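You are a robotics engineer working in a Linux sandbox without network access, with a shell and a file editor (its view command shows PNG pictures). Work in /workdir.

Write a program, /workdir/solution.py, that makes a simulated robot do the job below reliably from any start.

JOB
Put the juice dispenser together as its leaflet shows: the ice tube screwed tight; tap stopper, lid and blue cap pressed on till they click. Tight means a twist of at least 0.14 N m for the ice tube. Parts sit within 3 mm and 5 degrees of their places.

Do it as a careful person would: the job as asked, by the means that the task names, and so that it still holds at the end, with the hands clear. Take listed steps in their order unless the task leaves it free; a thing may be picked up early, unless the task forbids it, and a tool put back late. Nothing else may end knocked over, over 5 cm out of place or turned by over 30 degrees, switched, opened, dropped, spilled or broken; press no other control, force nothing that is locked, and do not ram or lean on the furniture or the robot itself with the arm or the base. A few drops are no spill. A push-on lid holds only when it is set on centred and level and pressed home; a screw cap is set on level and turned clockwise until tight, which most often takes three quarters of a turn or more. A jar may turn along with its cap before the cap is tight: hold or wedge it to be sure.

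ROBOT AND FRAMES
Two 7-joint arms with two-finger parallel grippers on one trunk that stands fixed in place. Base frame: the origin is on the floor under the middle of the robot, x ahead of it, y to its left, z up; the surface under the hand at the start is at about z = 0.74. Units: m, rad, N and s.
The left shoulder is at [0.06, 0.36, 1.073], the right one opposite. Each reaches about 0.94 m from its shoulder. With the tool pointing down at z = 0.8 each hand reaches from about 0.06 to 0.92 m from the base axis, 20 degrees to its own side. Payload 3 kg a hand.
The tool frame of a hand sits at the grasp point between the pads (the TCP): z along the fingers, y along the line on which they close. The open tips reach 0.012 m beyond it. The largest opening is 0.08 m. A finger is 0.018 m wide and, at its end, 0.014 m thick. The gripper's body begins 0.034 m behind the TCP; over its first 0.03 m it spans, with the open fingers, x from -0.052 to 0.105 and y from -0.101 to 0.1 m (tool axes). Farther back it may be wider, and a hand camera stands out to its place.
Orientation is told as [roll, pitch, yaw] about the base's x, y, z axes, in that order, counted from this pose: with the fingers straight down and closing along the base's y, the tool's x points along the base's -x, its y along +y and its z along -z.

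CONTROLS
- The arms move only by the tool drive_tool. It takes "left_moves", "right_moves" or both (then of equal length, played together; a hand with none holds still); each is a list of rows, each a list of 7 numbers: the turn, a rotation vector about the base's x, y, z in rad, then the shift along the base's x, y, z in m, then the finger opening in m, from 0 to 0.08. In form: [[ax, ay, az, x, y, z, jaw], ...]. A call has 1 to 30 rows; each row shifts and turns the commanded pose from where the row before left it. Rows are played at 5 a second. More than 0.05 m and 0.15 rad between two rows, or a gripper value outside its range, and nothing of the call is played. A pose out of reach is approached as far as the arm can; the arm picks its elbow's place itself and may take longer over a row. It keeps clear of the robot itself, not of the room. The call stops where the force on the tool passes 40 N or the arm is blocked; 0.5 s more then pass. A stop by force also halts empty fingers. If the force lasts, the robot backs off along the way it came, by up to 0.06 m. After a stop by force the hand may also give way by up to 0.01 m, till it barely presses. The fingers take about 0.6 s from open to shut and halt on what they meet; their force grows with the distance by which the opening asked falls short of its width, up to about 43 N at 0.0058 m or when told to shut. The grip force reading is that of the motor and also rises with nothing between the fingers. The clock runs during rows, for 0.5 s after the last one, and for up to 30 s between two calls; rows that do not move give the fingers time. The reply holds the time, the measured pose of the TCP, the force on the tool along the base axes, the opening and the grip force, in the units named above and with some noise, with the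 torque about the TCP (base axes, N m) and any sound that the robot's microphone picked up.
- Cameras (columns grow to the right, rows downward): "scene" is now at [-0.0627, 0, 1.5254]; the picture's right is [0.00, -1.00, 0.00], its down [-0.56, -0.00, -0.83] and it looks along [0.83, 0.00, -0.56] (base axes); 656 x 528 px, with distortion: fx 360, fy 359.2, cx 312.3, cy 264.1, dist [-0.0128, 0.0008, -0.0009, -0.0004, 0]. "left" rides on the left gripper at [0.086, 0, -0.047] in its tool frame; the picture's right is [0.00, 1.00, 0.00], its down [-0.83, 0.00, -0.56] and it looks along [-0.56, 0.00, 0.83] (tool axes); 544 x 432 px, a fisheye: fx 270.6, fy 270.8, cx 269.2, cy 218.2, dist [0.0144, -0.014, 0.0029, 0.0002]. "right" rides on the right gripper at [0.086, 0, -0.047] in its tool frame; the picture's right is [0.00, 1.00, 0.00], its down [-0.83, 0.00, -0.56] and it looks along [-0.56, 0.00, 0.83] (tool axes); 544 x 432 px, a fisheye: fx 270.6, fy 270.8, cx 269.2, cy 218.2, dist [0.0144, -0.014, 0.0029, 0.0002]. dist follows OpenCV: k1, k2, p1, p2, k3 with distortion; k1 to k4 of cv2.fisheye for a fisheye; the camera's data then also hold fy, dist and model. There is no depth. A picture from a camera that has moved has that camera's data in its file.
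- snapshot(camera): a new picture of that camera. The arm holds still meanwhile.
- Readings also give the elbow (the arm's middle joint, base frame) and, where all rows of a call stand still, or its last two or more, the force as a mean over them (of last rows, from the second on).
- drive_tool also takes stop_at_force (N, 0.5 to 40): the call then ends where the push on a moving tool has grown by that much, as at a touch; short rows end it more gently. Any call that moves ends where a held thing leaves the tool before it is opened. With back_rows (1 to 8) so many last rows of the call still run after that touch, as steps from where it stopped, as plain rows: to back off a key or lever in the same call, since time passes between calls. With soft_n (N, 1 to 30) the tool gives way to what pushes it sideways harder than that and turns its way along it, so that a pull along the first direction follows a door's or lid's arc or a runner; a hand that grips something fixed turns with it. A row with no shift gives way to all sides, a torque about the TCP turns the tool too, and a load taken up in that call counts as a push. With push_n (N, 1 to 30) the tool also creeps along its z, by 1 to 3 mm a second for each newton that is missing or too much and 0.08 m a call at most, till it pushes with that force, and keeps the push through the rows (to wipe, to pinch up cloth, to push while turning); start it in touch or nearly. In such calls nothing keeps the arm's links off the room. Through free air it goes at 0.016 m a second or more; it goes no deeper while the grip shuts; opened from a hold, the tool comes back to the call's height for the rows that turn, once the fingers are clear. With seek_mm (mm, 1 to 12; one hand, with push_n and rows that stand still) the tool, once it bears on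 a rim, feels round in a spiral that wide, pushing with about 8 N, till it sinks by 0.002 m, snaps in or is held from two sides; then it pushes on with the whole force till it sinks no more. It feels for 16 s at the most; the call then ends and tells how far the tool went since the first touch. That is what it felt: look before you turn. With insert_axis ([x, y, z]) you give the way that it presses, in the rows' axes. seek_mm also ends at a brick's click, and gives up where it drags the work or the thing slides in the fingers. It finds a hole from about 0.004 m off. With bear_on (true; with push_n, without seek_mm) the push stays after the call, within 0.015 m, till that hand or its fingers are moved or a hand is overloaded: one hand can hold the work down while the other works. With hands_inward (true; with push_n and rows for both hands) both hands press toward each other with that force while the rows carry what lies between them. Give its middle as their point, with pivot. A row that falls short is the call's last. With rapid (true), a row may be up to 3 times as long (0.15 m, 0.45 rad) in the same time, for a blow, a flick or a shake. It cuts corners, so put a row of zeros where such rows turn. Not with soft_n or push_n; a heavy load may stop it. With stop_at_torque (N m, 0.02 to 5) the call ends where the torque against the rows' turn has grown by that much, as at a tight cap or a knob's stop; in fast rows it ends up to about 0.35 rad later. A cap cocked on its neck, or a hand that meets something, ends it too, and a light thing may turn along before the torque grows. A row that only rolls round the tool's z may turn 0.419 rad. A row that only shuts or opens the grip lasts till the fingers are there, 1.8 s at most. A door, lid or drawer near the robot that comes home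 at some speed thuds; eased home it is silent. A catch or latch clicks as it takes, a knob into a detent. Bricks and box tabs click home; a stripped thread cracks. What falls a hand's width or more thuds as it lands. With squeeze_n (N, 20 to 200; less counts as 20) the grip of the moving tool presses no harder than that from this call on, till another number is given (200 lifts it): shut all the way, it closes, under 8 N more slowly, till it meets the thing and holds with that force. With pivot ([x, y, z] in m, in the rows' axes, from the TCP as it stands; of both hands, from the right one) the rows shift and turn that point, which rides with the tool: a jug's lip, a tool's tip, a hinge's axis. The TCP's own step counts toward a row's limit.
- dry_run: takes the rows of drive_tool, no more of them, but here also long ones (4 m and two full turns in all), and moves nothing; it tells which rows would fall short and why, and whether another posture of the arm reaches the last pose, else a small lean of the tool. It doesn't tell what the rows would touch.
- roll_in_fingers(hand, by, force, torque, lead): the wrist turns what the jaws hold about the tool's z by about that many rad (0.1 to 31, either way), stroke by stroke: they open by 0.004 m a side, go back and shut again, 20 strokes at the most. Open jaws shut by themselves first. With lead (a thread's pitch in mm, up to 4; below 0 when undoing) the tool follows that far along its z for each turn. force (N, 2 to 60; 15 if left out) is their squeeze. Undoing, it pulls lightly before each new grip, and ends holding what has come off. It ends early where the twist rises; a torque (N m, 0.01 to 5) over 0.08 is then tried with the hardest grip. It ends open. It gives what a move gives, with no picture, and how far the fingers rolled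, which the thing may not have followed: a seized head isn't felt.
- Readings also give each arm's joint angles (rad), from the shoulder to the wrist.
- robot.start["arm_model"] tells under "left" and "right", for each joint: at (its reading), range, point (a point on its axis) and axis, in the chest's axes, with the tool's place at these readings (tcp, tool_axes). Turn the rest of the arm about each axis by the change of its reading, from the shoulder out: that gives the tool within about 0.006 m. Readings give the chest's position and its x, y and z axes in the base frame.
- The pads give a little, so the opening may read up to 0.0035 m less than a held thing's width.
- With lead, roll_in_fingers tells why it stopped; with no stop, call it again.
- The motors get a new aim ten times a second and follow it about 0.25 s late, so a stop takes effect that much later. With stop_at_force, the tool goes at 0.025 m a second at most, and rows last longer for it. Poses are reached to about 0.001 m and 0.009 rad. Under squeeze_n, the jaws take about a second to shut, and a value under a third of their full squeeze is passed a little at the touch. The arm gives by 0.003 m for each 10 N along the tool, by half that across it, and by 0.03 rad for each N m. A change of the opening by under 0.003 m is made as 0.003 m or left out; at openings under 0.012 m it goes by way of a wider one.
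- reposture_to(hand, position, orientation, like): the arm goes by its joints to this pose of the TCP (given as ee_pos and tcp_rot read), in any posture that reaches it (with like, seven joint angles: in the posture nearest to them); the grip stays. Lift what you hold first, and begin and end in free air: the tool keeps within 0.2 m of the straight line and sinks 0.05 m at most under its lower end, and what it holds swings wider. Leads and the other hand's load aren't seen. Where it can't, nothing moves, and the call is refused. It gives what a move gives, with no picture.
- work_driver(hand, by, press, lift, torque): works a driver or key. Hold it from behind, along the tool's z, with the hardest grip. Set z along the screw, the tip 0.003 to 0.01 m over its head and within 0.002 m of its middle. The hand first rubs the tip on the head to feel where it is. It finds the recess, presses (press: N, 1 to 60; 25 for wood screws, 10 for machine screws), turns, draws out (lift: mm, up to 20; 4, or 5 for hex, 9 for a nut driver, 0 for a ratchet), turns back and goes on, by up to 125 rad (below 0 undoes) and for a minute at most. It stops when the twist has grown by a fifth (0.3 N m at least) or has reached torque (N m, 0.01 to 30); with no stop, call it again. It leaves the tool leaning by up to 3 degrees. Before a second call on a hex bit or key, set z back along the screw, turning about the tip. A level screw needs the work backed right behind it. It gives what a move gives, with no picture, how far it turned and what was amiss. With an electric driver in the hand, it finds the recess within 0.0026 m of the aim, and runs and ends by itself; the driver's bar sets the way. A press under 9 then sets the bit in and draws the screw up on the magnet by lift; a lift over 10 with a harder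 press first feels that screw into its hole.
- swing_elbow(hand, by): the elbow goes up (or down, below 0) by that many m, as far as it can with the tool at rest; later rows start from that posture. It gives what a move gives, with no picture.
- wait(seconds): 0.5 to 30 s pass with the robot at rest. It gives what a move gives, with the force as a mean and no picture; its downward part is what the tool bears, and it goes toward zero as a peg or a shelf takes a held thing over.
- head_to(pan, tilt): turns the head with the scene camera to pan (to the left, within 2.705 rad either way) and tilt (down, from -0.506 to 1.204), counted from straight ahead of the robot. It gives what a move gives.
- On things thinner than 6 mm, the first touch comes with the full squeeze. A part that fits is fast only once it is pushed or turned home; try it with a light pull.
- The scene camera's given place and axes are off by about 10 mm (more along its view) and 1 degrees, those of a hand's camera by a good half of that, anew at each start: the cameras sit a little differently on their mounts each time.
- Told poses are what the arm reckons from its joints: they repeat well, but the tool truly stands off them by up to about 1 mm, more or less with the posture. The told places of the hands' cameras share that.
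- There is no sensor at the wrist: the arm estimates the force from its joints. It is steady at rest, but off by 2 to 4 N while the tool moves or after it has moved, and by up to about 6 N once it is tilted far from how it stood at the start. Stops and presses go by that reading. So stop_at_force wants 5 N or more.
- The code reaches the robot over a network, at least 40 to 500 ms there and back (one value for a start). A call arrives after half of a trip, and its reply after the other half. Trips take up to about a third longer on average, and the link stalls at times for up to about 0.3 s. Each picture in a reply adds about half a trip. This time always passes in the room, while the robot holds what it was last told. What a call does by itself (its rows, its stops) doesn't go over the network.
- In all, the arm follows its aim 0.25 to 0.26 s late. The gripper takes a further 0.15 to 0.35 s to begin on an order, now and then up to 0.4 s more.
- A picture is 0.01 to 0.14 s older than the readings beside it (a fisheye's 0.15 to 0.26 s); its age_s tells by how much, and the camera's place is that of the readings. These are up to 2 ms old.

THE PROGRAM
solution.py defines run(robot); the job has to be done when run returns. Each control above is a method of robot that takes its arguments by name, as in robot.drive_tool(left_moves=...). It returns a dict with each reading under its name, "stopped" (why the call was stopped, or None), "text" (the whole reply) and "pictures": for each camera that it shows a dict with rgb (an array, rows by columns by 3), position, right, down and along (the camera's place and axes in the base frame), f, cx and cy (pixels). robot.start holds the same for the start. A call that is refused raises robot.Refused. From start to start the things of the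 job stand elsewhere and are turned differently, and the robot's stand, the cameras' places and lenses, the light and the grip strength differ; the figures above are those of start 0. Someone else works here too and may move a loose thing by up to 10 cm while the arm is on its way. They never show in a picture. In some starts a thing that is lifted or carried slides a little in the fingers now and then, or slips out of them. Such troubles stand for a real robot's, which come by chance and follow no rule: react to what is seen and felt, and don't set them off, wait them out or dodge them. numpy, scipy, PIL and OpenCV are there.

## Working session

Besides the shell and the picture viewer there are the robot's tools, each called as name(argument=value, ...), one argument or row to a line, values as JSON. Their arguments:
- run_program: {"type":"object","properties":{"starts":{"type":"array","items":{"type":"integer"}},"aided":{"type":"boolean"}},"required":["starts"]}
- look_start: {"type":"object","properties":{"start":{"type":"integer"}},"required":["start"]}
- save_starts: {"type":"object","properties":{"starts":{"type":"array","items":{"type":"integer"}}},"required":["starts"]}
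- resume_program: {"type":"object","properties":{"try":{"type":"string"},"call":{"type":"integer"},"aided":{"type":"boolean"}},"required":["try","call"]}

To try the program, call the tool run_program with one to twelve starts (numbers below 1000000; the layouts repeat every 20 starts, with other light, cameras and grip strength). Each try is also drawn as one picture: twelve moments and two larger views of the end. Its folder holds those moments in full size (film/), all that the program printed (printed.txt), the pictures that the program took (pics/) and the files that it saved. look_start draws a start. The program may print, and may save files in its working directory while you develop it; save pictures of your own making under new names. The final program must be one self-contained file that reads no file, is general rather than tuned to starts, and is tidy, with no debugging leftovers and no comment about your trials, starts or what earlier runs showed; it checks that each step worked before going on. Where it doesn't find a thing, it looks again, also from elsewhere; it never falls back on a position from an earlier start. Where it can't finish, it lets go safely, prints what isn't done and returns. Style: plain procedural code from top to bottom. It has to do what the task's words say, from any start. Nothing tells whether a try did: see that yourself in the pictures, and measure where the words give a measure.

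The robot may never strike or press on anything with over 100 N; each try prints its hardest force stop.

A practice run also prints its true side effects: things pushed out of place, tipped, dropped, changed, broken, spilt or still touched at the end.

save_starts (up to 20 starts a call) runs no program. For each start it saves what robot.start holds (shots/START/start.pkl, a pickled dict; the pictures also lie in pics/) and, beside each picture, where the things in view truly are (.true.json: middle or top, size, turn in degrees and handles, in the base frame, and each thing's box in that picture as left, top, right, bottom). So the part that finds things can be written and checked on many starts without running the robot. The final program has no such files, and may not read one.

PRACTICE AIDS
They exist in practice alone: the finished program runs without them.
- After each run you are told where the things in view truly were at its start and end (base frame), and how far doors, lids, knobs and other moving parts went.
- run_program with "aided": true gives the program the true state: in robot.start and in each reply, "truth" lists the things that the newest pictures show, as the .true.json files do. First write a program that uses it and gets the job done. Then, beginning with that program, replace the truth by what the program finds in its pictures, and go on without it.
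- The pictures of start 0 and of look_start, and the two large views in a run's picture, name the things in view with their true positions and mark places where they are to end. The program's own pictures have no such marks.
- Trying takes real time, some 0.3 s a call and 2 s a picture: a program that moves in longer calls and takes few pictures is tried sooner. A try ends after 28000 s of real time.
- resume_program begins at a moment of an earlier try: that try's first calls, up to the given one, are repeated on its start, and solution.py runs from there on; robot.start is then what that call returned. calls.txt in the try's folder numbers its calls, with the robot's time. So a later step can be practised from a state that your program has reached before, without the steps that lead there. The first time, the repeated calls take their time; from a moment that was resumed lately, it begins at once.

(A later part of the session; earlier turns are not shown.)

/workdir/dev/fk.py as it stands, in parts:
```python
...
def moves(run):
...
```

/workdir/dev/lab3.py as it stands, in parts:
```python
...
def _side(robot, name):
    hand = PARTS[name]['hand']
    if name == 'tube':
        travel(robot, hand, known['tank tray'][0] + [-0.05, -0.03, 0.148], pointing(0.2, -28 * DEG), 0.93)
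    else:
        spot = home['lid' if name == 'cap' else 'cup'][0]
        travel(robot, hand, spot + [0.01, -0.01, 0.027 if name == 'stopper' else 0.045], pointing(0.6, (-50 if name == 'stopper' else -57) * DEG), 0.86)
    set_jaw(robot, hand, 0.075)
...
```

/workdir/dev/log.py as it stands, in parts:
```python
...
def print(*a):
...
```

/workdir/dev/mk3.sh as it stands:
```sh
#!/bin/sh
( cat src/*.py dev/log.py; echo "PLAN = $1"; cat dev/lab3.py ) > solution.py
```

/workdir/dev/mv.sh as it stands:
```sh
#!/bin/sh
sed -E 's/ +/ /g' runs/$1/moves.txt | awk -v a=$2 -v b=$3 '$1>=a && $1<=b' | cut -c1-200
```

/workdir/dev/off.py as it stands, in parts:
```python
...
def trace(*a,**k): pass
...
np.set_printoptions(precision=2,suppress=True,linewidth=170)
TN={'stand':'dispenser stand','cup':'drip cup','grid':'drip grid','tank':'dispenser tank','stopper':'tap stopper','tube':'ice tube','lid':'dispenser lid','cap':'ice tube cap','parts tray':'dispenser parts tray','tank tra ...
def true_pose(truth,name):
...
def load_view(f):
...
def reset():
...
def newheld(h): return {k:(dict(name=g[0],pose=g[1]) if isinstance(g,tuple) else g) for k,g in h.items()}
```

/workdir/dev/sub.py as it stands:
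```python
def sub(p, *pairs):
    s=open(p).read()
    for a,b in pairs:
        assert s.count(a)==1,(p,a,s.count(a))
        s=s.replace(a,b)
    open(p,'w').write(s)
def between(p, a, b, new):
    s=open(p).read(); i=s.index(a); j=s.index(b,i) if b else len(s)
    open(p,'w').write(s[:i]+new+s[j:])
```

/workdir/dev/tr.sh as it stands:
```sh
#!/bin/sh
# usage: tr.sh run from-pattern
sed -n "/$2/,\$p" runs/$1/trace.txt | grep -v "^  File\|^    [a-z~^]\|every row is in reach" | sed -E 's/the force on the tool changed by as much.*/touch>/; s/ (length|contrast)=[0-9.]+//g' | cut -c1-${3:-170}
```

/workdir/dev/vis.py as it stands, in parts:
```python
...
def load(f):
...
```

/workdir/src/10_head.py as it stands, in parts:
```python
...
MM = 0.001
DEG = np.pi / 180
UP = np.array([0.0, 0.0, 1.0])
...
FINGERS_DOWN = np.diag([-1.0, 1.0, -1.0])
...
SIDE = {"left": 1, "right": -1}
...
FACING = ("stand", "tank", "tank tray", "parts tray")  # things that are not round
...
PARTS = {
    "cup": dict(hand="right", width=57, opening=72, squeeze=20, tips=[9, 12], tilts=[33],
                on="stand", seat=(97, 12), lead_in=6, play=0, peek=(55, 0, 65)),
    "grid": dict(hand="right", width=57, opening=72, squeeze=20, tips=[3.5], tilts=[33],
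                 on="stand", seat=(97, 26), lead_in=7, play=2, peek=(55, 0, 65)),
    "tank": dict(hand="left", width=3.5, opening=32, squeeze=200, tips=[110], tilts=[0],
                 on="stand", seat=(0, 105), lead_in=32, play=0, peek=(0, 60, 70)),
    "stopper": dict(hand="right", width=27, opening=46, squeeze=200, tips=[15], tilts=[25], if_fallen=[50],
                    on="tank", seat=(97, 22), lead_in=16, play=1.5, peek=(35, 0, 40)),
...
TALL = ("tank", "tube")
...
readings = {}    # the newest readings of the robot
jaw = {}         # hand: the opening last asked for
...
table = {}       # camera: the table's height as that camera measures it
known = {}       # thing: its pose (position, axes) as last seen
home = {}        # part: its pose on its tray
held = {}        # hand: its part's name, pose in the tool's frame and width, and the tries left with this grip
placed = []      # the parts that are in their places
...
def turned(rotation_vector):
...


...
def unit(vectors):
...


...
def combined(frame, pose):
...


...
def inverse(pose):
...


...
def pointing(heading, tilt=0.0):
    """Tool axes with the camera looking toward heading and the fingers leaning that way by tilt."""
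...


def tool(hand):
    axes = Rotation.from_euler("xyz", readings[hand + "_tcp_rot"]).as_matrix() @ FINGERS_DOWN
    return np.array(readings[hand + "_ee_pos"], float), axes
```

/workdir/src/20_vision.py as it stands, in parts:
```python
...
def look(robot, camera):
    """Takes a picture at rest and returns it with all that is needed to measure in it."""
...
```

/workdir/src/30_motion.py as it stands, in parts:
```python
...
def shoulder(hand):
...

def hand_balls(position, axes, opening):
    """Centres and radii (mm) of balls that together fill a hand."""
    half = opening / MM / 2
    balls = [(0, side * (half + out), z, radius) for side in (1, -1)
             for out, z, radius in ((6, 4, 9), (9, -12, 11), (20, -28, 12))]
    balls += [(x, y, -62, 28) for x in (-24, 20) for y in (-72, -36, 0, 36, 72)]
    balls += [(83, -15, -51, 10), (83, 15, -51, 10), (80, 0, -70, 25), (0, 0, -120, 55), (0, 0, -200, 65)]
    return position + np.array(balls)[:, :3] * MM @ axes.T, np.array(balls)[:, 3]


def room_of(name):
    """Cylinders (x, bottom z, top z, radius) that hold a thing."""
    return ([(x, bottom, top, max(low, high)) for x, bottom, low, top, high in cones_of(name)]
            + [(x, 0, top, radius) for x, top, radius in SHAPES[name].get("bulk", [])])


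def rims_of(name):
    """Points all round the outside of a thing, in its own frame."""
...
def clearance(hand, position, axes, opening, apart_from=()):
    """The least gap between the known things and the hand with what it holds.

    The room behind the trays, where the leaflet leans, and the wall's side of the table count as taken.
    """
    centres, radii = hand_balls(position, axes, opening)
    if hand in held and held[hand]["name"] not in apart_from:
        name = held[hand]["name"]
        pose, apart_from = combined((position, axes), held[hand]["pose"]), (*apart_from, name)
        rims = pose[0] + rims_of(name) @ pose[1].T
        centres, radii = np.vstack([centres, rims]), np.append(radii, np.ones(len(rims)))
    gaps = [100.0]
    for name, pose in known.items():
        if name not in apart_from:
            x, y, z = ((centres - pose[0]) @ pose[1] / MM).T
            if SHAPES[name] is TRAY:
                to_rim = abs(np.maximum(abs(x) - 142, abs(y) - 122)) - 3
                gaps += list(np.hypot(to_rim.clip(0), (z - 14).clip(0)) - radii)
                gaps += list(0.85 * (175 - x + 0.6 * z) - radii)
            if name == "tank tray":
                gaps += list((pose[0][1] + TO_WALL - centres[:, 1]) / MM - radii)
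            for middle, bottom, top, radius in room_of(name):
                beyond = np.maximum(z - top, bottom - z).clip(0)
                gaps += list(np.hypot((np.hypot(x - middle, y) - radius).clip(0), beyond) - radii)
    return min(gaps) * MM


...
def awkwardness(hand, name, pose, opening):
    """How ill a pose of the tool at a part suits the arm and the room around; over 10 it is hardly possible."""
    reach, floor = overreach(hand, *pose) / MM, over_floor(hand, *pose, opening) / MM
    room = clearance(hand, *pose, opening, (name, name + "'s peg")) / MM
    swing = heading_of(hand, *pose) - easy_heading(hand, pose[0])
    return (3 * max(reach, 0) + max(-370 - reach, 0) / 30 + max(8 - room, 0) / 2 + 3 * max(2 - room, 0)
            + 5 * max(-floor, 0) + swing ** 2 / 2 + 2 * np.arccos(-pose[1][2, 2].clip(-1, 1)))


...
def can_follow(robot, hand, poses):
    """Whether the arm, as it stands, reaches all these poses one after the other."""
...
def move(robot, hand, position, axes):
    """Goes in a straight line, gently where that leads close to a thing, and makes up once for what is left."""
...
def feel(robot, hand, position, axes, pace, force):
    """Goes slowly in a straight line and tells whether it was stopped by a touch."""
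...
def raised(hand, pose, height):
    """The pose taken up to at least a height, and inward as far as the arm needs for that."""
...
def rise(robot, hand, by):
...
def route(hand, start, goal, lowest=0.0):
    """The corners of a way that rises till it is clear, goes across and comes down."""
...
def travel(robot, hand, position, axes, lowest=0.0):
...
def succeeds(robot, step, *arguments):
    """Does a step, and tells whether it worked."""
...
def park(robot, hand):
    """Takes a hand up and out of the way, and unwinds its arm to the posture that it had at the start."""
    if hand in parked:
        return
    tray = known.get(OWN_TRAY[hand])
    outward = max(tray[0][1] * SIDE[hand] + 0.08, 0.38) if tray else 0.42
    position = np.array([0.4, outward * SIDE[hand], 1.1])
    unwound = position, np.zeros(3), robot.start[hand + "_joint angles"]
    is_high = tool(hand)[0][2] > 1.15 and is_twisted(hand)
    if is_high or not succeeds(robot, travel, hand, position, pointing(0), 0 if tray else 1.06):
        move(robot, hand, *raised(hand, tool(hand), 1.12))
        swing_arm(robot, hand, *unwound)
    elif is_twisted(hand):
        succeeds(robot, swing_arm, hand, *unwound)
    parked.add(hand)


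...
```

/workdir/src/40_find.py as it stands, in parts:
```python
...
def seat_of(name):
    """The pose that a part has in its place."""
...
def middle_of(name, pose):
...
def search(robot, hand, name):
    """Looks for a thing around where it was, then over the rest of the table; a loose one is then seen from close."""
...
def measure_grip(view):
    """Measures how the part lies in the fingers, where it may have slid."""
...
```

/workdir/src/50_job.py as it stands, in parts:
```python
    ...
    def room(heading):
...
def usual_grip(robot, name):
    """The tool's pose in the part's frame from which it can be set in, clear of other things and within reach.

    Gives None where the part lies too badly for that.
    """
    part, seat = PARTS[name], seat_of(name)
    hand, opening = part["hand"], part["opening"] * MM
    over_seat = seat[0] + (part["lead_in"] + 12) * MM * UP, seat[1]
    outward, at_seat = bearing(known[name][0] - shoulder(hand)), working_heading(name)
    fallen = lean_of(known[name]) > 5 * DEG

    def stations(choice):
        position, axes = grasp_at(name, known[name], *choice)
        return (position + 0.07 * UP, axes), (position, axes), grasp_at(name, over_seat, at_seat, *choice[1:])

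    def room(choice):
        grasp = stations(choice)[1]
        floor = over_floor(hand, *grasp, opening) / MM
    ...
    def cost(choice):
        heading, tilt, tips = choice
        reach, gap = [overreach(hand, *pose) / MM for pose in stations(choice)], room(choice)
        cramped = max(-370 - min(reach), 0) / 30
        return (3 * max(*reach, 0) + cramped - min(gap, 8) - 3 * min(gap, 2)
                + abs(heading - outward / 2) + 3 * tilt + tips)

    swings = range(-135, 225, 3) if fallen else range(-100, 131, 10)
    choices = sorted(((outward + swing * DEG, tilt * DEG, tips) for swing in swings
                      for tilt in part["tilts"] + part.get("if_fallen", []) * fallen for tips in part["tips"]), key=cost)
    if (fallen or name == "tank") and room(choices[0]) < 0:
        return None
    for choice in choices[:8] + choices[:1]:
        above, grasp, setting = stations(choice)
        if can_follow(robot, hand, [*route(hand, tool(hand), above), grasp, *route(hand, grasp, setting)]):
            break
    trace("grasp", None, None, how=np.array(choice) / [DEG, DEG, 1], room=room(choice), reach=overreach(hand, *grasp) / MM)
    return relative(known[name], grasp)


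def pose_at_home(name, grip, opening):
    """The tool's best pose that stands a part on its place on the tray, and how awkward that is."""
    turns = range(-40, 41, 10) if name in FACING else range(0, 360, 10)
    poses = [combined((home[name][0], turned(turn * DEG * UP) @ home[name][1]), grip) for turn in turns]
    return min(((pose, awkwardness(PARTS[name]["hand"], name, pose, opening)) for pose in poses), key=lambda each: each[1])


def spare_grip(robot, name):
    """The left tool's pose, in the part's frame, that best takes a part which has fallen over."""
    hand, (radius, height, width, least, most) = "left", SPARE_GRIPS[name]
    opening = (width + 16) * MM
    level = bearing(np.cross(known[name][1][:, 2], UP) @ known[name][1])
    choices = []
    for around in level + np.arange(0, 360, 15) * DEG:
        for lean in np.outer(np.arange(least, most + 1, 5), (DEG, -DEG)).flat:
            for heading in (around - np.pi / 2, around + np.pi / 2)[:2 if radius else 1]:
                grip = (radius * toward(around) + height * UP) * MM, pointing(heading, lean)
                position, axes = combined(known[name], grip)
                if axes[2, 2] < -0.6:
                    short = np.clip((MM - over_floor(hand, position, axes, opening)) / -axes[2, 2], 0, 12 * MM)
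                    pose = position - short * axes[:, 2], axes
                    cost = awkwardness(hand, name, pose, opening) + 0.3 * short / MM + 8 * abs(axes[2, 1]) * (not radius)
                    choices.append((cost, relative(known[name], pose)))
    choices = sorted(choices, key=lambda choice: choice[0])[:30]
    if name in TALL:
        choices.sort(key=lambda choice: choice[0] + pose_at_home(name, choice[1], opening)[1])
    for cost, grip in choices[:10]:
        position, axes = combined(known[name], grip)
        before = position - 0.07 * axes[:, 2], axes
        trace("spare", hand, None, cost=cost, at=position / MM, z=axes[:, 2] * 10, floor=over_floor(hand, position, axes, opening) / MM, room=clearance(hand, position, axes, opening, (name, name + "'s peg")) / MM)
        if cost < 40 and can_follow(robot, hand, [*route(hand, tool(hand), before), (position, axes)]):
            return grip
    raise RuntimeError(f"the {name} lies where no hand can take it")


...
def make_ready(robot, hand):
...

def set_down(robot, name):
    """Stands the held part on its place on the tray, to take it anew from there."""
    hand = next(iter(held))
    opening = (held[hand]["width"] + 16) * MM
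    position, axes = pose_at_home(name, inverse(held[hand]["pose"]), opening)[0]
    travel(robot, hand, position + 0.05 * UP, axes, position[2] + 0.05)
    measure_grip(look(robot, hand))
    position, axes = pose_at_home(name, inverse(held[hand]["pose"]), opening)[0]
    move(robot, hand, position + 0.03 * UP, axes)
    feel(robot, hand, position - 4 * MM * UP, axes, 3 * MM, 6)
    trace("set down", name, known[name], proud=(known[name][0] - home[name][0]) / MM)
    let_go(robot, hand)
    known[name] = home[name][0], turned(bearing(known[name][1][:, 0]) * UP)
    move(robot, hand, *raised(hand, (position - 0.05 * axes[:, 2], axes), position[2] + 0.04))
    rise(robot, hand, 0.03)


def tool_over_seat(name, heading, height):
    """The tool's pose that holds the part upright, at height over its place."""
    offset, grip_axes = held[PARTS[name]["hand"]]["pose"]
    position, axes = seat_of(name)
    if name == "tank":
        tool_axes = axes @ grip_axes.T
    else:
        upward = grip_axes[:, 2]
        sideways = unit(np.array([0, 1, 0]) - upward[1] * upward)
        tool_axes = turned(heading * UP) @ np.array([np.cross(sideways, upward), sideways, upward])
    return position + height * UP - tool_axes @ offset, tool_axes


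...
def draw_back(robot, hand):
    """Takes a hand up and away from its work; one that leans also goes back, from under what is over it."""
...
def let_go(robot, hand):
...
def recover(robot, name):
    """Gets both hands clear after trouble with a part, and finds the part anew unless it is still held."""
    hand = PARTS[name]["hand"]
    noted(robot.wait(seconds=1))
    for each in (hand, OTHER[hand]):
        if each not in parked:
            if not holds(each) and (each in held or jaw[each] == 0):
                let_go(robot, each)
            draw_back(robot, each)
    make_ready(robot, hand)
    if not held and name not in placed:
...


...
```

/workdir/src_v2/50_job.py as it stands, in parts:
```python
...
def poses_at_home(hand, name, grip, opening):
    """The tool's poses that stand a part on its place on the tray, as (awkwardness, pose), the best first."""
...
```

```bash
cd /workdir; sed -i 's/fallen = lean_of(known\[name\]) > 5 \* DEG/fallen = bool(lean_of(known[name]) > 5 * DEG)/' src/50_job.py; cat > dev/t11.py <<'E'
import sys; sys.path.insert(0,'dev')
import off
from off import *
off.can_follow=lambda *a: True
last={}
off.trace=lambda tag,n,p,**k: last.update({tag:k})
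v=load_view('runs/027_start24/view012.pkl')
def setup():
    reset(); table.update(v['table']); known.update(v['known']); home.update({n:known[n] for n in PARTS}); placed.clear()
    jaw.update(left=0.06,right=0.06)
    for h in SIDE: readings.update({h+'_ee_pos':[0.4,0.38*SIDE[h],1.1],h+'_tcp_rot':[0,0,0]})
for name,lean in (('cup',90),('cup',20),('cup',180),('grid',30),('grid',160),('stopper',90),('stopper',180),('tube',90),('lid',15),('lid',180),('lid',165),('cap',90),('cap',180),('tank',90),('tank',11)):
    out=[]
    for heading in range(0,360,45):
        setup()
        order=list(PARTS)
        for n in order[:order.index(name)]: known[n]=seat_of(n); placed.append(n)
        axes=turned(heading*DEG*UP)@turned([0,lean*DEG,0])
        spot=home['cup'][0] if name in('cup','grid','stopper') else home['lid'][0] if name in ('lid','cap') else known['tank tray'][0]+[0,-0.03,0.004]
        pose=np.zeros(3),axes; pose=(spot*[1,1,0]-middle_of(name,pose)*[1,1,0]+(table['right']+0.004-(rims_of(name)@axes[2]).min())*UP,axes)
        known[name]=pose; t=time.time()
        g=usual_grip(None,name)
        if g: k=last['grasp']; out.append('U%d/%d r%d'%(k['how'][0],k['how'][1],k['room']))
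        else:
            try:
                g=spare_grip(None,name); out.append('S%d/%d'%(last['spare']['cost'],np.degrees(np.arccos(-g[1][2,2])))+('+%d'%pose_at_home(name,g,0.05)[1] if name in TALL else ''))
            except RuntimeError: out.append('X%s'%(int(last['spare']['cost']) if 'spare' in last else ''))
        last.clear()
    print(name,lean,' | '.join(out),'%.1fs'%(time.time()-t))
E
python3 dev/t11.py
```

```text
cup 90 X | X | X | U134/33 r4 | U183/33 r9 | X | X | X 0.2s
cup 20 U-34/33 r13 | U-35/33 r7 | U108/33 r15 | U138/33 r16 | U162/33 r9 | U195/33 r8 | U-85/33 r9 | U-58/33 r19 0.2s
cup 180 S0/180 | S0/180 | S0/180 | S0/180 | S0/180 | S0/180 | S0/179 | S0/180 0.4s
grid 30 U-25/33 r8 | U66/33 r15 | U99/33 r10 | U144/33 r9 | U195/33 r7 | U183/33 r8 | U-97/33 r9 | U-55/33 r18 0.1s
grid 160 S3/159 | S0/159 | S4/159 | S0/159 | S3/159 | S0/159 | S4/159 | S0/159 0.3s
stopper 90 U0/50 r2 | X | X | U133/50 r1 | U179/50 r3 | X | X | X 0.2s/workdir/dev/t11.py:26: RuntimeWarning: invalid value encountered in arccos
  g=spare_grip(None,name); out.append('S%d/%d'%(last['spare']['cost'],np.degrees(np.arccos(-g[1][2,2])))+('+%d'%pose_at_home(name,g,0.05)[1] if name in TALL else ''))
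Traceback (most recent call last):
  File "/workdir/dev/t11.py", line 26, in <module>
    g=spare_grip(None,name); out.append('S%d/%d'%(last['spare']['cost'],np.degrees(np.arccos(-g[1][2,2])))+('+%d'%pose_at_home(name,g,0.05)[1] if name in TALL else ''))
                                        ~~~~~~~~^~~~~~~~~~~~~~~~~~~~~~~~~~~~~~~~~~~~~~~~~~~~~~~~~~~~~~~~~~
ValueError: cannot convert float NaN to integer
```

```bash
cd /workdir; sed -i 's/if_fallen=\[50\]/if_fallen=[50, 62, 75]/' src/10_head.py; sed -i 's/np.arccos(-g\[1\]\[2,2\])/np.arccos(np.clip(-g[1][2,2],-1,1))/' dev/t11.py; python3 dev/t11.py | tail -10
```

```text
stopper 90 U0/75 r5 | U45/75 r6 | U88/75 r5 | U133/75 r5 | U179/75 r6 | U226/75 r4 | U-90/75 r6 | U-44/75 r7 0.4s
stopper 180 S0/180 | S0/180 | S0/179 | S0/180 | S0/180 | S0/179 | S0/180 | S0/179 0.6s
tube 90 S0/80+2 | S1/80+2 | S0/80+2 | S0/89+3 | S1/89+3 | S0/89+3 | S0/85+2 | S0/75+2 0.8s
lid 15 U11/0 r35 | U10/0 r28 | U10/0 r25 | U10/0 r27 | U10/0 r32 | U11/0 r40 | U11/0 r43 | U11/0 r43 0.5s
lid 180 S0/180 | S0/180 | S0/179 | S0/180 | S0/179 | S0/180 | S0/180 | S0/180 0.8s
lid 165 S0/180 | S0/165 | S0/164 | S0/164 | S0/174 | S0/165 | S0/165 | S0/164 0.9s
cap 90 X | X | X | U133/38 r1 | U178/38 r6 | U224/38 r7 | U-86/38 r6 | X 1.1s
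cap 180 S0/180 | S0/180 | S0/180 | S0/180 | S0/180 | S0/180 | S0/180 | S0/180 1.2s
tank 90 S5/44+1 | S2/40+1 | S2/39+1 | U-6/0 r0 | S4/44+1 | S3/50+1 | S1/45+2 | X107 0.3s
tank 11 S0/0+2 | S0/0+0 | U-3/0 r16 | U-3/0 r54 | U-4/0 r53 | U-3/0 r49 | U-3/0 r32 | U-4/0 r15 0.1s
```

```bash
cd /workdir; cat > /tmp/e.py <<'E'
exec(open('dev/sub.py').read())
sub('src/50_job.py',
 ('''    if (fallen or name == "tank") and room(choices[0]) < 0:
''','''    if (fallen or name == "tank") and (room(choices[0]) < 0 or stations(choices[0])[1][1][2, 2] > -0.5):
'''),
 ('key=lambda choice: choice[0])[:30]','key=lambda choice: choice[0])[:60]'),
 ('+ 3 * tilt + tips)','+ 3 * tilt + 10 * max(tilt - 0.9, 0) + tips)'))
sub('src/30_motion.py',('2 * np.arccos(-pose[1][2, 2].clip(-1, 1)))','3 * np.arccos(-pose[1][2, 2].clip(-1, 1)) ** 2)'))
E
python3 /tmp/e.py;  python3 dev/t11.py | grep "stopper 90\|tube\|tank"; sh dev/mk3.sh "dict(cup='flip',grid='flip',stopper='side',tube='side',lid='flip',cap='flip')"
```

```text
stopper 90 U0/50 r2 | U45/62 r4 | U88/62 r2 | U133/50 r1 | U179/50 r3 | U226/75 r4 | U-90/62 r4 | U-44/62 r4 0.4s
tube 90 S1/50+2 | S3/45+1 | S0/65+3 | S2/65+3 | S3/65+3 | S3/45+1 | S0/80+5 | S1/45+1 1.1s
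tank 90 S5/44+1 | S2/45+1 | S2/45+1 | S1/50+2 | S5/44+1 | S3/40+2 | S2/45+3 | X108 0.4s
tank 11 S0/4+1 | S0/4+0 | U-3/0 r16 | U-3/0 r54 | U-4/0 r53 | U-3/0 r49 | U-3/0 r32 | U-4/0 r15 0.1s
```

run_program(
  starts=[24,36],
  aided=true,
)

```text
start 24: the program ran to its end; ended at 810 s after 427 calls; force stops 0; side effects: jd tube is still touched; picture: runs/028_start24/film.png
truly, at the start (base frame, m): dispenser stand middle [0.445, 0.05, 0.808], turned 64.0 degrees; drip cup middle [0.403, -0.154, 0.754], turned -92.0 degrees; drip grid middle [0.403, -0.249, 0.773], turned -92.0 degrees; dispenser tank middle [0.522, 0.366, 0.811], turned -92.0 degrees; tap stopper middle [0.472, -0.216, 0.759], turned -92.0 degrees; ice tube middle [0.581, 0.244, 0.828], turned -92.0 degrees; dispenser lid middle [0.561, -0.176, 0.759], turned -92.0 degrees; ice tube cap middle [0.519, -0.298, 0.753], turned -92.0 degrees; dispenser parts tray middle [0.492, -0.222, 0.754], turned -92.0 degrees; dispenser leaflet middle [0.771, 0.14, 0.873], turned -92.0 degrees; ripe mango bottle middle [0.585, -0.61, 0.814], turned -40.0 degrees
truly, at the end (base frame, m): dispenser stand middle [0.432, 0.049, 0.808], turned -65.0 degrees; drip cup middle [0.376, 0.022, 0.762], turned -1.0 degrees; drip grid middle [0.377, 0.023, 0.771], turned 171.0 degrees; dispenser tank middle [0.444, 0.054, 0.912], turned -64.0 degrees; tap stopper middle [0.378, 0.022, 0.882], turned -54.0 degrees; ice tube middle [0.524, 0.262, 0.973], turned -105.0 degrees; dispenser lid middle [0.561, -0.176, 0.759], turned -92.0 degrees; ice tube cap middle [0.519, -0.298, 0.753], turned -92.0 degrees; dispenser tank tray middle [0.499, 0.327, 0.747], turned -92.0 degrees; dispenser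 leaflet middle [0.771, 0.14, 0.873], turned -92.0 degrees; dispenser parts tray middle [0.492, -0.222, 0.754], turned -92.0 degrees; ripe mango bottle middle [0.585, -0.61, 0.814], turned -40.0 degrees
e left hand fell short of its aim
Trouble: the left hand fell short of its aim
Trouble: the left hand fell short of its aim
Trouble: the left hand fell short of its aim
Trouble: the left hand fell short of its aim
Trouble: the left hand fell short of its aim
Trouble: the left hand fell short of its aim
Trouble: the left hand fell short of its aim
Trouble: the left hand fell short of its aim
Trouble: the left hand fell short of its aim
Trouble: the left hand fell short of its aim
Trouble: the left hand fell short of its aim
Trouble: the left hand fell short of its aim
Not done: tube, lid, cap.

start 36: the program ran to its end; ended at 873 s after 486 calls; force stops 0; side effects: jd tube is still touched; picture: runs/028_start36/film.png
truly, at the start (base frame, m): dispenser stand middle [0.498, 0.131, 0.808], turned 65.0 degrees; drip cup middle [0.407, -0.089, 0.754], turned -90.0 degrees; drip grid middle [0.409, -0.184, 0.773], turned -90.0 degrees; dispenser tank middle [0.497, 0.436, 0.811], turned -90.0 degrees; tap stopper middle [0.477, -0.149, 0.759], turned -90.0 degrees; ice tube middle [0.56, 0.316, 0.828], turned -90.0 degrees; dispenser lid middle [0.565, -0.106, 0.759], turned -90.0 degrees; ice tube cap middle [0.527, -0.229, 0.753], turned -90.0 degrees; dispenser parts tray middle [0.497, -0.154, 0.754], turned -90.0 degrees; dispenser leaflet middle [0.801, 0.078, 0.873], turned -95.0 degrees; dispenser tank tray middle [0.475, 0.397, 0.747], turned -90.0 degrees; ripe mango bottle middle [0.585, -0.56, 0.814], turned -40.0 degrees
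truly, at the end (base frame, m): dispenser stand middle [0.493, 0.12, 0.808], turned -65.0 degrees; drip cup middle [0.438, 0.095, 0.762], turned -27.0 degrees; drip grid middle [0.438, 0.095, 0.771], turned 109.0 degrees; dispenser tank middle [0.504, 0.126, 0.912], turned -67.0 degrees; tap stopper middle [0.437, 0.096, 0.882], turned -53.0 degrees; ice tube middle [0.488, 0.354, 1.024], turned -90.0 degrees; dispenser lid middle [0.565, -0.106, 0.759], turned -90.0 degrees; ice tube cap middle [0.527, -0.229, 0.753], turned -90.0 degrees; dispenser tank tray middle [0.475, 0.397, 0.747], turned -90.0 degrees; ripe mango bottle middle [0.585, -0.56, 0.814], turned -40.0 degrees; dispenser parts tray middle [0.496, -0.154, 0.754], turned -90.0 degrees; green mango bottle middle [0.585, -0.645, 0.814], turned -15.0 degrees
e left hand fell short of its aim
Trouble: the left hand fell short of its aim
Trouble: the left hand fell short of its aim
Trouble: the left hand fell short of its aim
Trouble: the left hand fell short of its aim
Trouble: the left hand fell short of its aim
Trouble: the left hand fell short of its aim
Trouble: the left hand fell short of its aim
Trouble: the left hand fell short of its aim
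Trouble: the left hand fell short of its aim
Trouble: the left hand fell short of its aim
Trouble: the left hand fell short of its aim
Trouble: the left hand fell short of its aim
Not done: tube, lid, cap.
```

```bash
cd /workdir; sh dev/tr.sh 028_start24 "= cup" 200 | grep -v "is_there\|^\[view" | head -75; sh dev/tr.sh 028_start36 "= tube" 200 | grep -v "is_there\|^\[view" | head -24
```

```text
  ===== cup 
  grasp  how=(-59.1 33.0 9.0) room=6.38 reach=-346.32
  shut  opening=57.20
  LAB cup flip
  grip cup ERR(0.1 0.4 -0.1) tilt 32.7/33 share=0.85 shift=(0.0 0.3 0.2) turn=(-0.1 0.1 -0.2)
  shut  opening=56.90
Trouble: LAB dropped the cup
  resting cup ERR(0.2 0.5 0.0) tilt 180.0/180 share=0.81 lean=180.00
  spare left cost=0.84 at=(406.2 -153.5 756.3) z=(0.0 0.0 -10.0) floor=1.00 room=11.54
  shut  opening=56.90
  grip cup ERR(0.2 0.3 -1.4) tilt 91.2/90 share=0.90 shift=(-0.3 0.7 0.8) turn=(-0.2 1.2 -0.3)
  shut  opening=56.90
  grip cup ERR(1.1 0.1 0.2) tilt 0.7/1 share=0.85 shift=(0.5 -0.6 -0.5) turn=(0.5 0.3 -0.4)
  grip cup ERR(0.4 0.1 -0.1) tilt 0.6/1 share=0.83 shift=(0.2 -0.0 -0.3) turn=(0.4 -0.2 0.2)
    <call 133 drive_tool t=287.9: stopped in row 7 (right hand): touch>
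  lowered  touched=True proud=(-0.5 -0.3 0.3) heard=[]
  seat  off=(-0.2 -0.3 0.2) turn=(0.2 -0.1 0.0)
  ===== grid 
  grasp  how=(127.9 33.0 3.5) room=16.54 reach=-355.96
  shut  opening=56.90
  LAB grid flip
  grip grid ERR(0.9 -0.2 -0.5) tilt 31.4/33 share=0.77 shift=(-0.6 -0.6 -0.1) turn=(-0.0 -1.3 -0.2)
  shut  opening=56.50
Trouble: LAB dropped the grid
  resting grid ERR(1.0 0.5 0.4) tilt 179.7/180 share=0.79 lean=179.75
  spare left cost=3.35 at=(406.0 -154.5 756.4) z=(-0.0 -0.0 -10.0) floor=1.00 room=11.27
  shut  opening=56.20
  grip grid ERR(1.0 0.2 -0.6) tilt 89.7/90 share=0.85 shift=(-0.5 0.9 0.5) turn=(0.1 0.2 -0.1)
  shut  opening=56.50
  grip grid ERR(2.2 0.6 -0.1) tilt 0.9/0 share=0.76 shift=(-0.9 0.2 0.2) turn=(-0.2 -0.8 -0.2)
  grip grid ERR(1.4 0.2 -0.1) tilt 0.6/0 share=0.76 shift=(0.3 -0.0 -0.1) turn=(0.0 -0.2 0.1)
    <call 221 drive_tool t=477.8: stopped in row 6 (right hand): touch>
  lowered  touched=True proud=(0.6 0.7 3.5) heard=[]
  seat  off=(-0.7 -0.6 0.3) turn=(-0.0 -0.4 0.0)
  ===== tank 
  grasp  how=(0.6 0.0 110.0) room=66.36 reach=-294.65
  shut  opening=3.60
  grip tank ERR(-1.7 1.1 -0.6) yaw -0.2 tilt 0.3/1 share=0.75 shift=(0.2 1.5 0.8) turn=(-0.4 0.0 -0.0)
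  grip tank ERR(-1.0 1.3 0.0) yaw -0.6 tilt 0.3/0 share=0.79 shift=(0.4 0.3 -0.7) turn=(-0.4 0.1 0.2)
    <call 247 drive_tool t=518.7: stopped in row 20 (left hand): touch>
  lowered  touched=True proud=(-0.2 0.2 0.7) heard=[]
  seat  off=(0.4 0.3 -0.2) turn=(-0.1 0.0 0.6)
  ===== stopper 
  grasp  how=(-10.8 25.0 15.0) room=10.16 reach=-402.75
  shut  opening=26.60
  LAB stopper side
    <call 263 drive_tool t=545.6: stopped in row 1 (right hand): the arm was blocked (forearm on something outside); the commanded pose is now the measured one>
Trouble: the right hand was stopped: stopped in row 1 (right hand): the arm was blocked (forearm on something outside); the commanded pose is now the measured one
Trouble: it found no way there; nothing moved
  grip stopper ERR(0.4 0.1 -0.8) tilt 1.1/0 share=0.79 shift=(0.0 0.1 -0.3) turn=(-0.1 1.2 0.1)
    <call 273 drive_tool t=568.4: stopped in row 16 (left hand): touch>
  grip stopper ERR(0.2 -0.3 -0.8) tilt 0.3/1 share=0.80 shift=(0.4 0.1 -0.3) turn=(0.2 0.2 -0.2)
    <call 279 drive_tool t=576.9: stopped in row 12 (right hand): touch>
  lowered  touched=True proud=(-0.3 0.5 1.5) heard=[]
    <call 281 drive_tool t=584.1: heard: snap>
  pressed  proud=(-0.2 1.4 0.1) force=(2.2 -0.3 28.5) heard=['heard: snap']
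  ===== tube 
  grasp  how=(-2.6 0.0 144.0) room=52.21 reach=-253.94
  shut  opening=40.00
  LAB tube side
Trouble: LAB dropped the tube
  resting tube ERR(-1.7 -0.1 -0.6) tilt 89.1/90 share=0.81 lean=89.14
  spare left cost=5.01 at=(415.4 290.4 764.3) z=(4.8 0.9 -8.7) floor=3.60 room=20.51
  shut  opening=39.60
    <call 330 drive_tool t=695.9: left hand out of reach, approached as far as the arm can: row 5 (row 5: joint 5, 6 at its end (1 is at the shoulder); short by 0.004 m and 0.052 rad)>
    <call 331 drive_tool t=697.7: left hand out of reach, approached as far as the arm can: row 1 (row 1: joint 5, 6 at its end (1 is at the shoulder); short by 0.007 m and 0.087 rad)>
Trouble: the left hand fell short of its aim
    <call 333 drive_tool t=700.6: left hand out of reach, approached as far as the arm can: row 1 (row 1: joint 5, 6 at its end (1 is at the shoulder); short by 0.022 m and 0.0 rad)>
    <call 334 drive_tool t=701.6: left hand out of reach, approached as far as the arm can: row 1 (row 1: joint 5, 6 at its end (1 is at the shoulder); short by 0.025 m and 0.0 rad)>
Trouble: the left hand fell short of its aim
    <call 335 drive_tool t=702.7: left hand out of reach, approached as far as the arm can: row 1 (row 1: joint 5, 6 at its end (1 is at the shoulder); short by 0.007 m and 0.087 rad)>
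    <call 336 drive_tool t=703.7: left hand out of reach, approached as far as the arm can: row 1 (row 1: joint 5, 6 at its end (1 is at the shoulder); short by 0.007 m and 0.087 rad)>
Trouble: the left hand fell short of its aim
    <call 338 drive_tool t=706.5: left hand out of reach, approached as far as the arm can: row 1 (row 1: joint 5, 6 at its end (1 is at the shoulder); short by 0.026 m and 0.0 rad)>
    <call 339 drive_tool t=707.5: left hand out of reach, approached as far as the arm can: row 1 (row 1: joint 5, 6 at its end (1 is at the shoulder); short by 0.026 m and 0.0 rad)>
  ===== tube 
  grasp  how=(-5.1 0.0 144.0) room=19.91 reach=-284.62
  shut  opening=40.00
  LAB tube side
Trouble: LAB dropped the tube
  resting tube ERR(-0.3 0.2 -0.5) tilt 89.4/90 share=0.88 lean=89.39
  spare left cost=5.76 at=(393.7 359.0 764.1) z=(4.8 0.9 -8.7) floor=2.36 room=20.86
  shut  opening=39.60
    <call 389 drive_tool t=778.7: left hand out of reach, approached as far as the arm can: row 3 (row 3: joint 5, 6 at its end (1 is at the shoulder); short by 0.009 m and 0.087 rad)>
    <call 390 drive_tool t=779.5: left hand out of reach, approached as far as the arm can: row 1 (row 1: joint 5, 6 at its end (1 is at the shoulder); short by 0.009 m and 0.087 rad)>
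Trouble: the left hand fell short of its aim
    <call 392 drive_tool t=781.9: left hand out of reach, approached as far as the arm can: row 1 (row 1: joint 5, 6 at its end (1 is at the shoulder); short by 0.025 m and 0.0 rad)>
    <call 393 drive_tool t=782.8: left hand out of reach, approached as far as the arm can: row 1 (row 1: joint 5, 6 at its end (1 is at the shoulder); short by 0.025 m and 0.0 rad)>
Trouble: the left hand fell short of its aim
    <call 394 drive_tool t=783.7: left hand out of reach, approached as far as the arm can: row 1 (row 1: joint 5, 6 at its end (1 is at the shoulder); short by 0.009 m and 0.087 rad)>
    <call 395 drive_tool t=784.5: left hand out of reach, approached as far as the arm can: row 1 (row 1: joint 5, 6 at its end (1 is at the shoulder); short by 0.009 m and 0.087 rad)>
Trouble: the left hand fell short of its aim
    <call 397 drive_tool t=786.9: left hand out of reach, approached as far as the arm can: row 1 (row 1: joint 5, 6 at its end (1 is at the shoulder); short by 0.025 m and 0.0 rad)>
    <call 398 drive_tool t=787.8: left hand out of reach, approached as far as the arm can: row 1 (row 1: joint 5, 6 at its end (1 is at the shoulder); short by 0.025 m and 0.0 rad)>
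Trouble: the left hand fell short of its aim
    <call 399 drive_tool t=788.9: left hand out of reach, approached as far as the arm can: row 1 (row 1: joint 5, 6 at its end (1 is at the shoulder); short by 0.009 m and 0.087 rad)>
    <call 400 drive_tool t=789.7: left hand out of reach, approached as far as the arm can: row 1 (row 1: joint 5, 6 at its end (1 is at the shoulder); short by 0.009 m and 0.087 rad)>
Trouble: the left hand fell short of its aim
    <call 402 drive_tool t=792.1: left hand out of reach, approached as far as the arm can: row 1 (row 1: joint 5, 6 at its end (1 is at the shoulder); short by 0.023 m and 0.0 rad)>
```

```bash
cd /workdir; sh dev/mv.sh 028_start24 258 268; sh dev/mv.sh 028_start24 320 332;  sh dev/tr.sh 028_start36 "= stopper" 200 | grep -v "is_there\|^\[view" | head -18
```

```text
258 drive r t=535.2 (471.8 -216.4 772.2) rot(-0.1 -25.0 -10.8) open 47.5 grip 0 F(0.6 0.7 0.6) M[-0.11 -0.03 -0.08] q[-1.93 -0.63 2.34 2.71 -0.36 -0.39 1.13] {'stop_at_force': 8}
259 drive r t=537.1 (471.8 -216.5 772.3) rot(-0.1 -25.0 -10.8) open 26.6 grip 38 F(0.6 0.7 0.7) M[-0.11 -0.03 -0.11] q[-1.93 -0.63 2.34 2.71 -0.36 -0.39 1.13] {'squeeze_n': 200}
260 drive r t=538.3 (471.8 -216.5 807.1) rot(-0.1 -24.9 -10.8) open 26.6 grip 38 F(0.2 0.8 -0.8) M[-0.04 -0.04 -0.13] q[-1.84 -0.49 2.23 2.75 -0.37 -0.29 1.08] {}
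261 drive r t=539.6 (472.5 -216.9 860.5) rot(-0.1 -25.0 -10.8) open 26.6 grip 38 F(-1.0 1.7 0.3) M[-0.15 -0.06 -0.14] q[-1.52 -0.31 1.89 2.8 -0.35 -0.13 0.99] {}
262 drive r t=543.8 (414.7 -163.8 860.1) rot(0.2 49.8 34.1) open 26.6 grip 38 F(0.4 0.5 0.2) M[-0.05 0.16 0.12] q[-1.95 -0.57 2.45 2.05 0.22 1.53 -0.29] {}
263 drive r t=545.6 (417.7 -161.8 847.7) rot(0.6 48.8 34.2) open 26.6 grip 38 F(-0.9 0.2 0.8) M[-0.03 -0.01 0.22] q[-1.96 -0.6 2.45 2.05 0.24 1.5 -0.3 ] {'stop_at_force': 15}
265 drive r t=548.4 (417.2 -161.6 872.5) rot(0.6 48.9 34.3) open 26.6 grip 38 F(-0.5 2.0 -1.6) M[-0.24 0.08 0.19] q[-1.93 -0.55 2.42 2.05 0.22 1.54 -0.3 ] {}
266 drive r t=549.5 (454.8 -137.4 877.5) rot(0.6 48.9 34.3) open 26.6 grip 38 F(-1.5 1.0 -0.3) M[-0.14 -0.04 0.17] q[-2. -0.65 2.46 1.86 0.24 1.63 -0.3 ] {}
267 drive r t=550.7 (454.6 -135.7 928.5) rot(0.6 48.8 34.3) open 26.6 grip 38 F(-0.3 -0.1 -1.3) M[-0.21 0.13 0.11] q[-1.97 -0.56 2.42 1.85 0.2 1.72 -0.28] {}
268 drive r t=553.9 (400.5 -380.9 1099.7) rot(-0.1 0.2 -0.1) open 26.6 grip 38 F(-0.3 3.3 0.6) M[-0.33 -0.03 -0.04] q[-2.37 0.89 2.46 2.59 -0.53 1.35 0.43] {}
322 drive l t=683.0 (381.8 284.7 824.7) rot(-0.1 -28.8 11.0) open 56.2 grip 0 F(0.2 -0.7 -2.4) M[ 0.13 -0.24 0.13] q[ 1.75 0.44 -1.17 2.7 2.88 0.08 -2. ] {}
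325 drive l t=686.0 (398.2 285.9 795.0) rot(-0.1 -29.2 11.3) open 56.2 grip 0 F(-0.4 -1.9 -0.8) M[ 0.06 -0.22 0.16] q[ 1.62 0.58 -1. 2.66 2.77 0.18 -1.78] {}
326 drive l t=688.3 (414.5 290.9 764.0) rot(-0.1 -29.2 11.2) open 56.2 grip 0 F(0.7 -1.2 -1.7) M[ 0.04 -0.19 0.31] q[ 1.61 0.79 -0.92 2.62 2.64 0.3 -1.51] {'stop_at_force': 8}
327 drive l t=690.2 (414.4 291.1 764.2) rot(-0.1 -29.3 10.8) open 39.6 grip 39 F(0.2 -1.1 -0.8) M[ 0.08 -0.12 0.23] q[ 1.62 0.79 -0.93 2.62 2.64 0.31 -1.52] {'squeeze_n': 200}
328 drive l t=691.4 (413.4 290.7 799.1) rot(0.0 -29.1 10.8) open 39.6 grip 38 F(-1.3 0.1 -2.0) M[-0.09 -0.06 0.11] q[ 1.68 0.66 -1.03 2.66 2.56 0.23 -1.52] {}
329 drive l t=694.1 (413.7 290.4 936.7) rot(-0.1 -29.2 10.8) open 39.6 grip 38 F(0.0 -0.6 -2.7) M[-0.05 -0.18 0.08] q[ 2.62 0.21 -2.13 2.63 2.57 -0.26 -1.92] {}
330 drive l t=695.9 (448.3 281.0 935.6) rot(0.2 -11.7 -3.7) open 39.6 grip 38 F(0.2 -1.2 -1.1) M[-0.08 -0.18 0.1 ] q[ 2.65 -0.15 -2.34 2.28 2.85 -0.57 -2.69] {}
331 drive l t=697.7 (449.2 281.2 936.1) rot(0.2 -11.6 -4.1) open 39.6 grip 38 F(0.6 -0.5 -1.3) M[-0.06 0.04 0.13] q[ 2.64 -0.15 -2.34 2.28 2.85 -0.57 -2.7 ] {}
  ===== stopper 
  grasp  how=(-13.2 25.0 15.0) room=8.42 reach=-363.95
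  shut  opening=26.60
  LAB stopper side
    <call 307 drive_tool t=587.4: stopped in row 2 (right hand): the arm was blocked; the commanded pose is now the measured one>
Trouble: the right hand was stopped: stopped in row 2 (right hand): the arm was blocked; the commanded pose is now the measured one
Trouble: it found no way there; nothing moved
  grip stopper ERR(0.1 0.1 1.1) tilt 0.9/0 share=0.80 shift=(0.0 0.0 -1.4) turn=(0.3 0.8 0.3)
    <call 319 drive_tool t=611.0: stopped in row 16 (left hand): touch>
  grip stopper ERR(0.0 0.4 0.8) tilt 0.4/1 share=0.83 shift=(-0.1 -0.0 0.1) turn=(0.0 -0.0 -0.2)
    <call 325 drive_tool t=618.7: stopped in row 11 (right hand): touch>
  lowered  touched=True proud=(0.2 -0.2 2.1) heard=[]
    <call 327 drive_tool t=625.5: heard: snap>
  pressed  proud=(-0.4 0.2 0.8) force=(-1.8 -6.2 27.1) heard=['heard: snap']
  ===== tube 
  grasp  how=(-5.1 0.0 144.0) room=19.91 reach=-284.62
  shut  opening=40.00
  LAB tube side
```

```bash
cd /workdir; cat > /tmp/e.py <<'E'
exec(open('dev/sub.py').read())
between('src/30_motion.py','def hand_balls','def room_of','''def arm_balls(hand, position, axes, opening):
    """Centres and radii (mm) of balls that together fill a hand and, about, its forearm with the broad wrist."""
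    half = opening / MM / 2
    balls = [(0, side * (half + out), z, radius) for side in (1, -1)
             for out, z, radius in ((6, 4, 9), (9, -12, 11), (20, -28, 12))]
    balls += [(x, y, -62, 28) for x in (-24, 20) for y in (-72, -36, 0, 36, 72)]
    balls += [(83, -15, -51, 10), (83, 15, -51, 10), (80, 0, -70, 25), (0, 0, -120, 55), (0, 0, -200, 65)]
    wrist = position - 0.207 * axes[:, 2]
    wrist = wrist + 0.088 * unit((shoulder(hand) - wrist) * [1, 1, 0])
    along = unit(shoulder(hand) + 0.28 * UP - wrist)
    forearm = [wrist + back * along + side * unit(np.cross(along, UP))
               for back, side in ((0, -0.06), (0, 0.06), (0.08, -0.05), (0.08, 0.05), (0.18, 0))]
    return (np.vstack([position + np.array(balls)[:, :3] * MM @ axes.T, forearm]),
            np.append(np.array(balls)[:, 3], [55] * len(forearm)))


''')
sub('src/30_motion.py',('centres, radii = hand_balls(position, axes, opening)','centres, radii = arm_balls(hand, position, axes, opening)'),
 ('''        move(robot, hand, *raised(hand, tool(hand), 1.12))
''','''        succeeds(robot, move, hand, *raised(hand, tool(hand), 1.12))
'''))
between('src/50_job.py','def pose_at_home','def spare_grip','''def poses_at_home(name, grip, opening):
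    """The tool's poses that stand a part on its place on the tray, as (awkwardness, pose), the best first."""
    turns = range(-40, 41, 10) if name in FACING else range(0, 360, 15)
    poses = [combined((home[name][0], turned(turn * DEG * UP) @ home[name][1]), grip) for turn in turns]
    rated = [(awkwardness(PARTS[name]["hand"], name, pose, opening), pose) for pose in poses]
    return sorted(rated, key=lambda each: each[0])


''')
sub('src/50_job.py',('pose_at_home(name, choice[1], opening)[1])','poses_at_home(name, choice[1], opening)[0][0])'),
 ('''        if cost < 40 and can_follow(robot, hand, [*route(hand, tool(hand), before), (position, axes)]):
''','''        way = [*route(hand, tool(hand), before), (position, axes), raised(hand, (position, axes), 1.0)]
        if cost < 40 and can_follow(robot, hand, way):
'''),
 ('''            draw_back(robot, each)
    make_ready''','''            if not succeeds(robot, draw_back, each):
                park(robot, each)
    make_ready'''))
between('src/50_job.py','def set_down','def tool_over_seat','''def set_down(robot, name):
    """Stands the held part on its place on the tray, to take it anew from there."""
    hand = next(iter(held))
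    make_ready(robot, hand)
    choices = poses_at_home(name, inverse(held[hand]["pose"]), (held[hand]["width"] + 16) * MM)
    for _, (position, axes) in choices[:8] + choices[:1]:
        if can_follow(robot, hand, [*route(hand, tool(hand), (position + 0.05 * UP, axes)), (position, axes)]):
            break
    goal = combined((position, axes), held[hand]["pose"])
    travel(robot, hand, position + 0.05 * UP, axes)
    measure_grip(look(robot, hand))
    position, axes = combined(goal, inverse(held[hand]["pose"]))
    move(robot, hand, position + 0.03 * UP, axes)
    feel(robot, hand, position - 4 * MM * UP, axes, 3 * MM, 6)
    trace("set down", name, known[name], proud=(known[name][0] - home[name][0]) / MM)
    let_go(robot, hand)
    known[name] = goal
    move(robot, hand, *raised(hand, (position - 0.05 * axes[:, 2], axes), position[2] + 0.04))
    rise(robot, hand, 0.03)


''')
sub('dev/lab3.py',('pointing(0.6, (-50','pointing(-0.7, (-50'))
sub('dev/t11.py',("pose_at_home(name,g,0.05)[1]","poses_at_home(name,g,0.05)[0][0]"))
E
python3 /tmp/e.py; python3 dev/t11.py; cat > dev/t12.py <<'E'
# forearm clearance along the recorded moves of good runs
import sys; sys.path.insert(0,'dev')
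import off,re
from off import *
import fk as F
for run in sorted(glob.glob('runs/023*')):
    vs=[pickle.load(open(f,'rb')) for f in sorted(glob.glob(run+'/view*.pkl'))]
    out=[]
    for c,h,q,l in F.moves(run):
        t=float(re.search(r't=([\d.]+)',l).group(1)); v=[x for x in vs if x['clock']<=t]
        if not v or len(v[-1]['known'])<9: continue
        reset(); known.update(v[-1]['known'])
        for g in newheld(v[-1]['held']).values(): known.pop(g['name'],None)
        p,r=[np.array(x.split(),float) for x in re.findall(r'\((.*?)\)',l)[:2]]
        A=Rotation.from_euler('xyz',r,degrees=True).as_matrix()@FINGERS_DOWN
        keep=off.arm_balls
        off.arm_balls=lambda *a: tuple(x[-5:] for x in keep(*a))
        out.append((round(clearance(h,p*MM,A,0.05)/MM),c,h[0])); off.arm_balls=keep
    print(run,sorted(out)[:4])
E
python3 dev/t12.py
```

```text
cup 90 X | X | X | U134/33 r4 | U183/33 r9 | X | X | X 0.3s
cup 20 U-34/33 r13 | U-35/33 r7 | U108/33 r15 | U138/33 r16 | U162/33 r9 | U195/33 r8 | U-85/33 r9 | U-58/33 r19 0.3s
cup 180 S0/180 | S0/180 | S0/180 | S0/180 | S0/180 | S0/180 | S0/179 | S0/180 0.4s
grid 30 U-25/33 r8 | U66/33 r15 | U99/33 r10 | U144/33 r9 | U195/33 r7 | U183/33 r8 | U-97/33 r9 | U-55/33 r18 0.1s
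grid 160 S3/159 | S0/159 | S4/159 | S0/159 | S3/159 | S0/159 | S4/159 | S0/159 0.3s
stopper 90 U0/50 r2 | U45/62 r4 | U88/62 r2 | U133/50 r1 | U179/50 r3 | U226/75 r4 | U-90/62 r4 | U-44/62 r4 0.5s
stopper 180 S0/180 | S0/180 | S0/179 | S0/180 | S0/180 | S0/179 | S0/180 | S0/179 0.8s
tube 90 S1/50+2 | S3/45+1 | S0/65+5 | S2/65+5 | S3/65+5 | S3/45+1 | S0/80+5 | S0/80+5 1.3s
lid 15 U11/0 r35 | U10/0 r28 | U10/0 r25 | U10/0 r27 | U10/0 r32 | U11/0 r40 | U11/0 r43 | U11/0 r43 0.8s
lid 180 S0/174 | S0/174 | S0/174 | S0/174 | S0/174 | S0/174 | S0/174 | S0/174 1.1s
lid 165 S0/175 | S0/169 | S0/169 | S0/169 | S0/175 | S0/164 | S0/160 | S0/164 1.1s
cap 90 X | X | X | U133/38 r1 | U178/38 r6 | U224/38 r7 | U-86/38 r6 | X 1.4s
cap 180 S1/170 | S1/170 | S1/170 | S1/170 | S1/170 | S1/170 | S1/170 | S1/170 1.8s
tank 90 S5/44+1 | S2/45+1 | S2/45+1 | S1/50+2 | S5/44+1 | S3/40+2 | S2/39+2 | X108 1.0s
tank 11 S0/4+1 | S0/4+0 | U-3/0 r16 | U-3/0 r54 | U-4/0 r53 | U-3/0 r49 | U-3/0 r32 | U-4/0 r15 0.2s
runs/023_start11 [(25, 178, 'l'), (26, 176, 'l'), (32, 216, 'l'), (32, 218, 'l')]
runs/023_start12 [(91, 106, 'l'), (92, 109, 'l'), (92, 110, 'l'), (92, 111, 'l')]
runs/023_start13 [(-32, 287, 'r'), (99, 126, 'l'), (99, 131, 'l'), (99, 133, 'l')]
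runs/023_start14 [(81, 191, 'l'), (81, 192, 'l'), (100, 44, 'l'), (100, 45, 'l')]
runs/023_start15 [(96, 164, 'l'), (97, 165, 'l'), (100, 44, 'l'), (100, 45, 'l')]
runs/023_start16 [(83, 108, 'l'), (84, 113, 'l'), (84, 115, 'l'), (85, 111, 'l')]
runs/023_start17 [(84, 176, 'l'), (84, 178, 'l'), (84, 180, 'l'), (85, 173, 'l')]
runs/023_start18 [(73, 166, 'l'), (74, 167, 'l'), (90, 110, 'l'), (91, 107, 'l')]
runs/023_start19 [(94, 106, 'l'), (94, 109, 'l'), (94, 111, 'l'), (94, 113, 'l')]
runs/023_start2 [(74, 125, 'l'), (74, 126, 'l'), (74, 138, 'l'), (75, 94, 'l')]
runs/023_start21 [(89, 112, 'l'), (89, 113, 'l'), (89, 114, 'l'), (90, 108, 'l')]
runs/023_start3 [(81, 162, 'l'), (81, 163, 'l'), (85, 109, 'l'), (86, 104, 'l')]
```

```bash
cd /workdir; sh dev/mv.sh 023_start13 283 289; sh dev/mk3.sh "dict(stopper='side',tube='side',lid='flip',cap='flip')"
```

```text
283 drive r t=460.0 (546.7 -166.6 1080.9) rot(0.1 5.2 60.2) open 72.0 grip 0 F(3.4 1.2 -1.0) M[-0.24 0.3 -0.07] q[-0.04 -0.04 0.43 2.07 -0.04 1.18 -0.65] {}
287 drive r t=466.3 (595.9 -79.4 847.4) rot(0.1 -9.9 17.7) open 72.0 grip 0 F(1.6 0.8 -2.1) M[-0.26 0.06 -0.03] q[ 0.18 0.47 0.28 2.13 -0.37 0.41 0.45] {}
```

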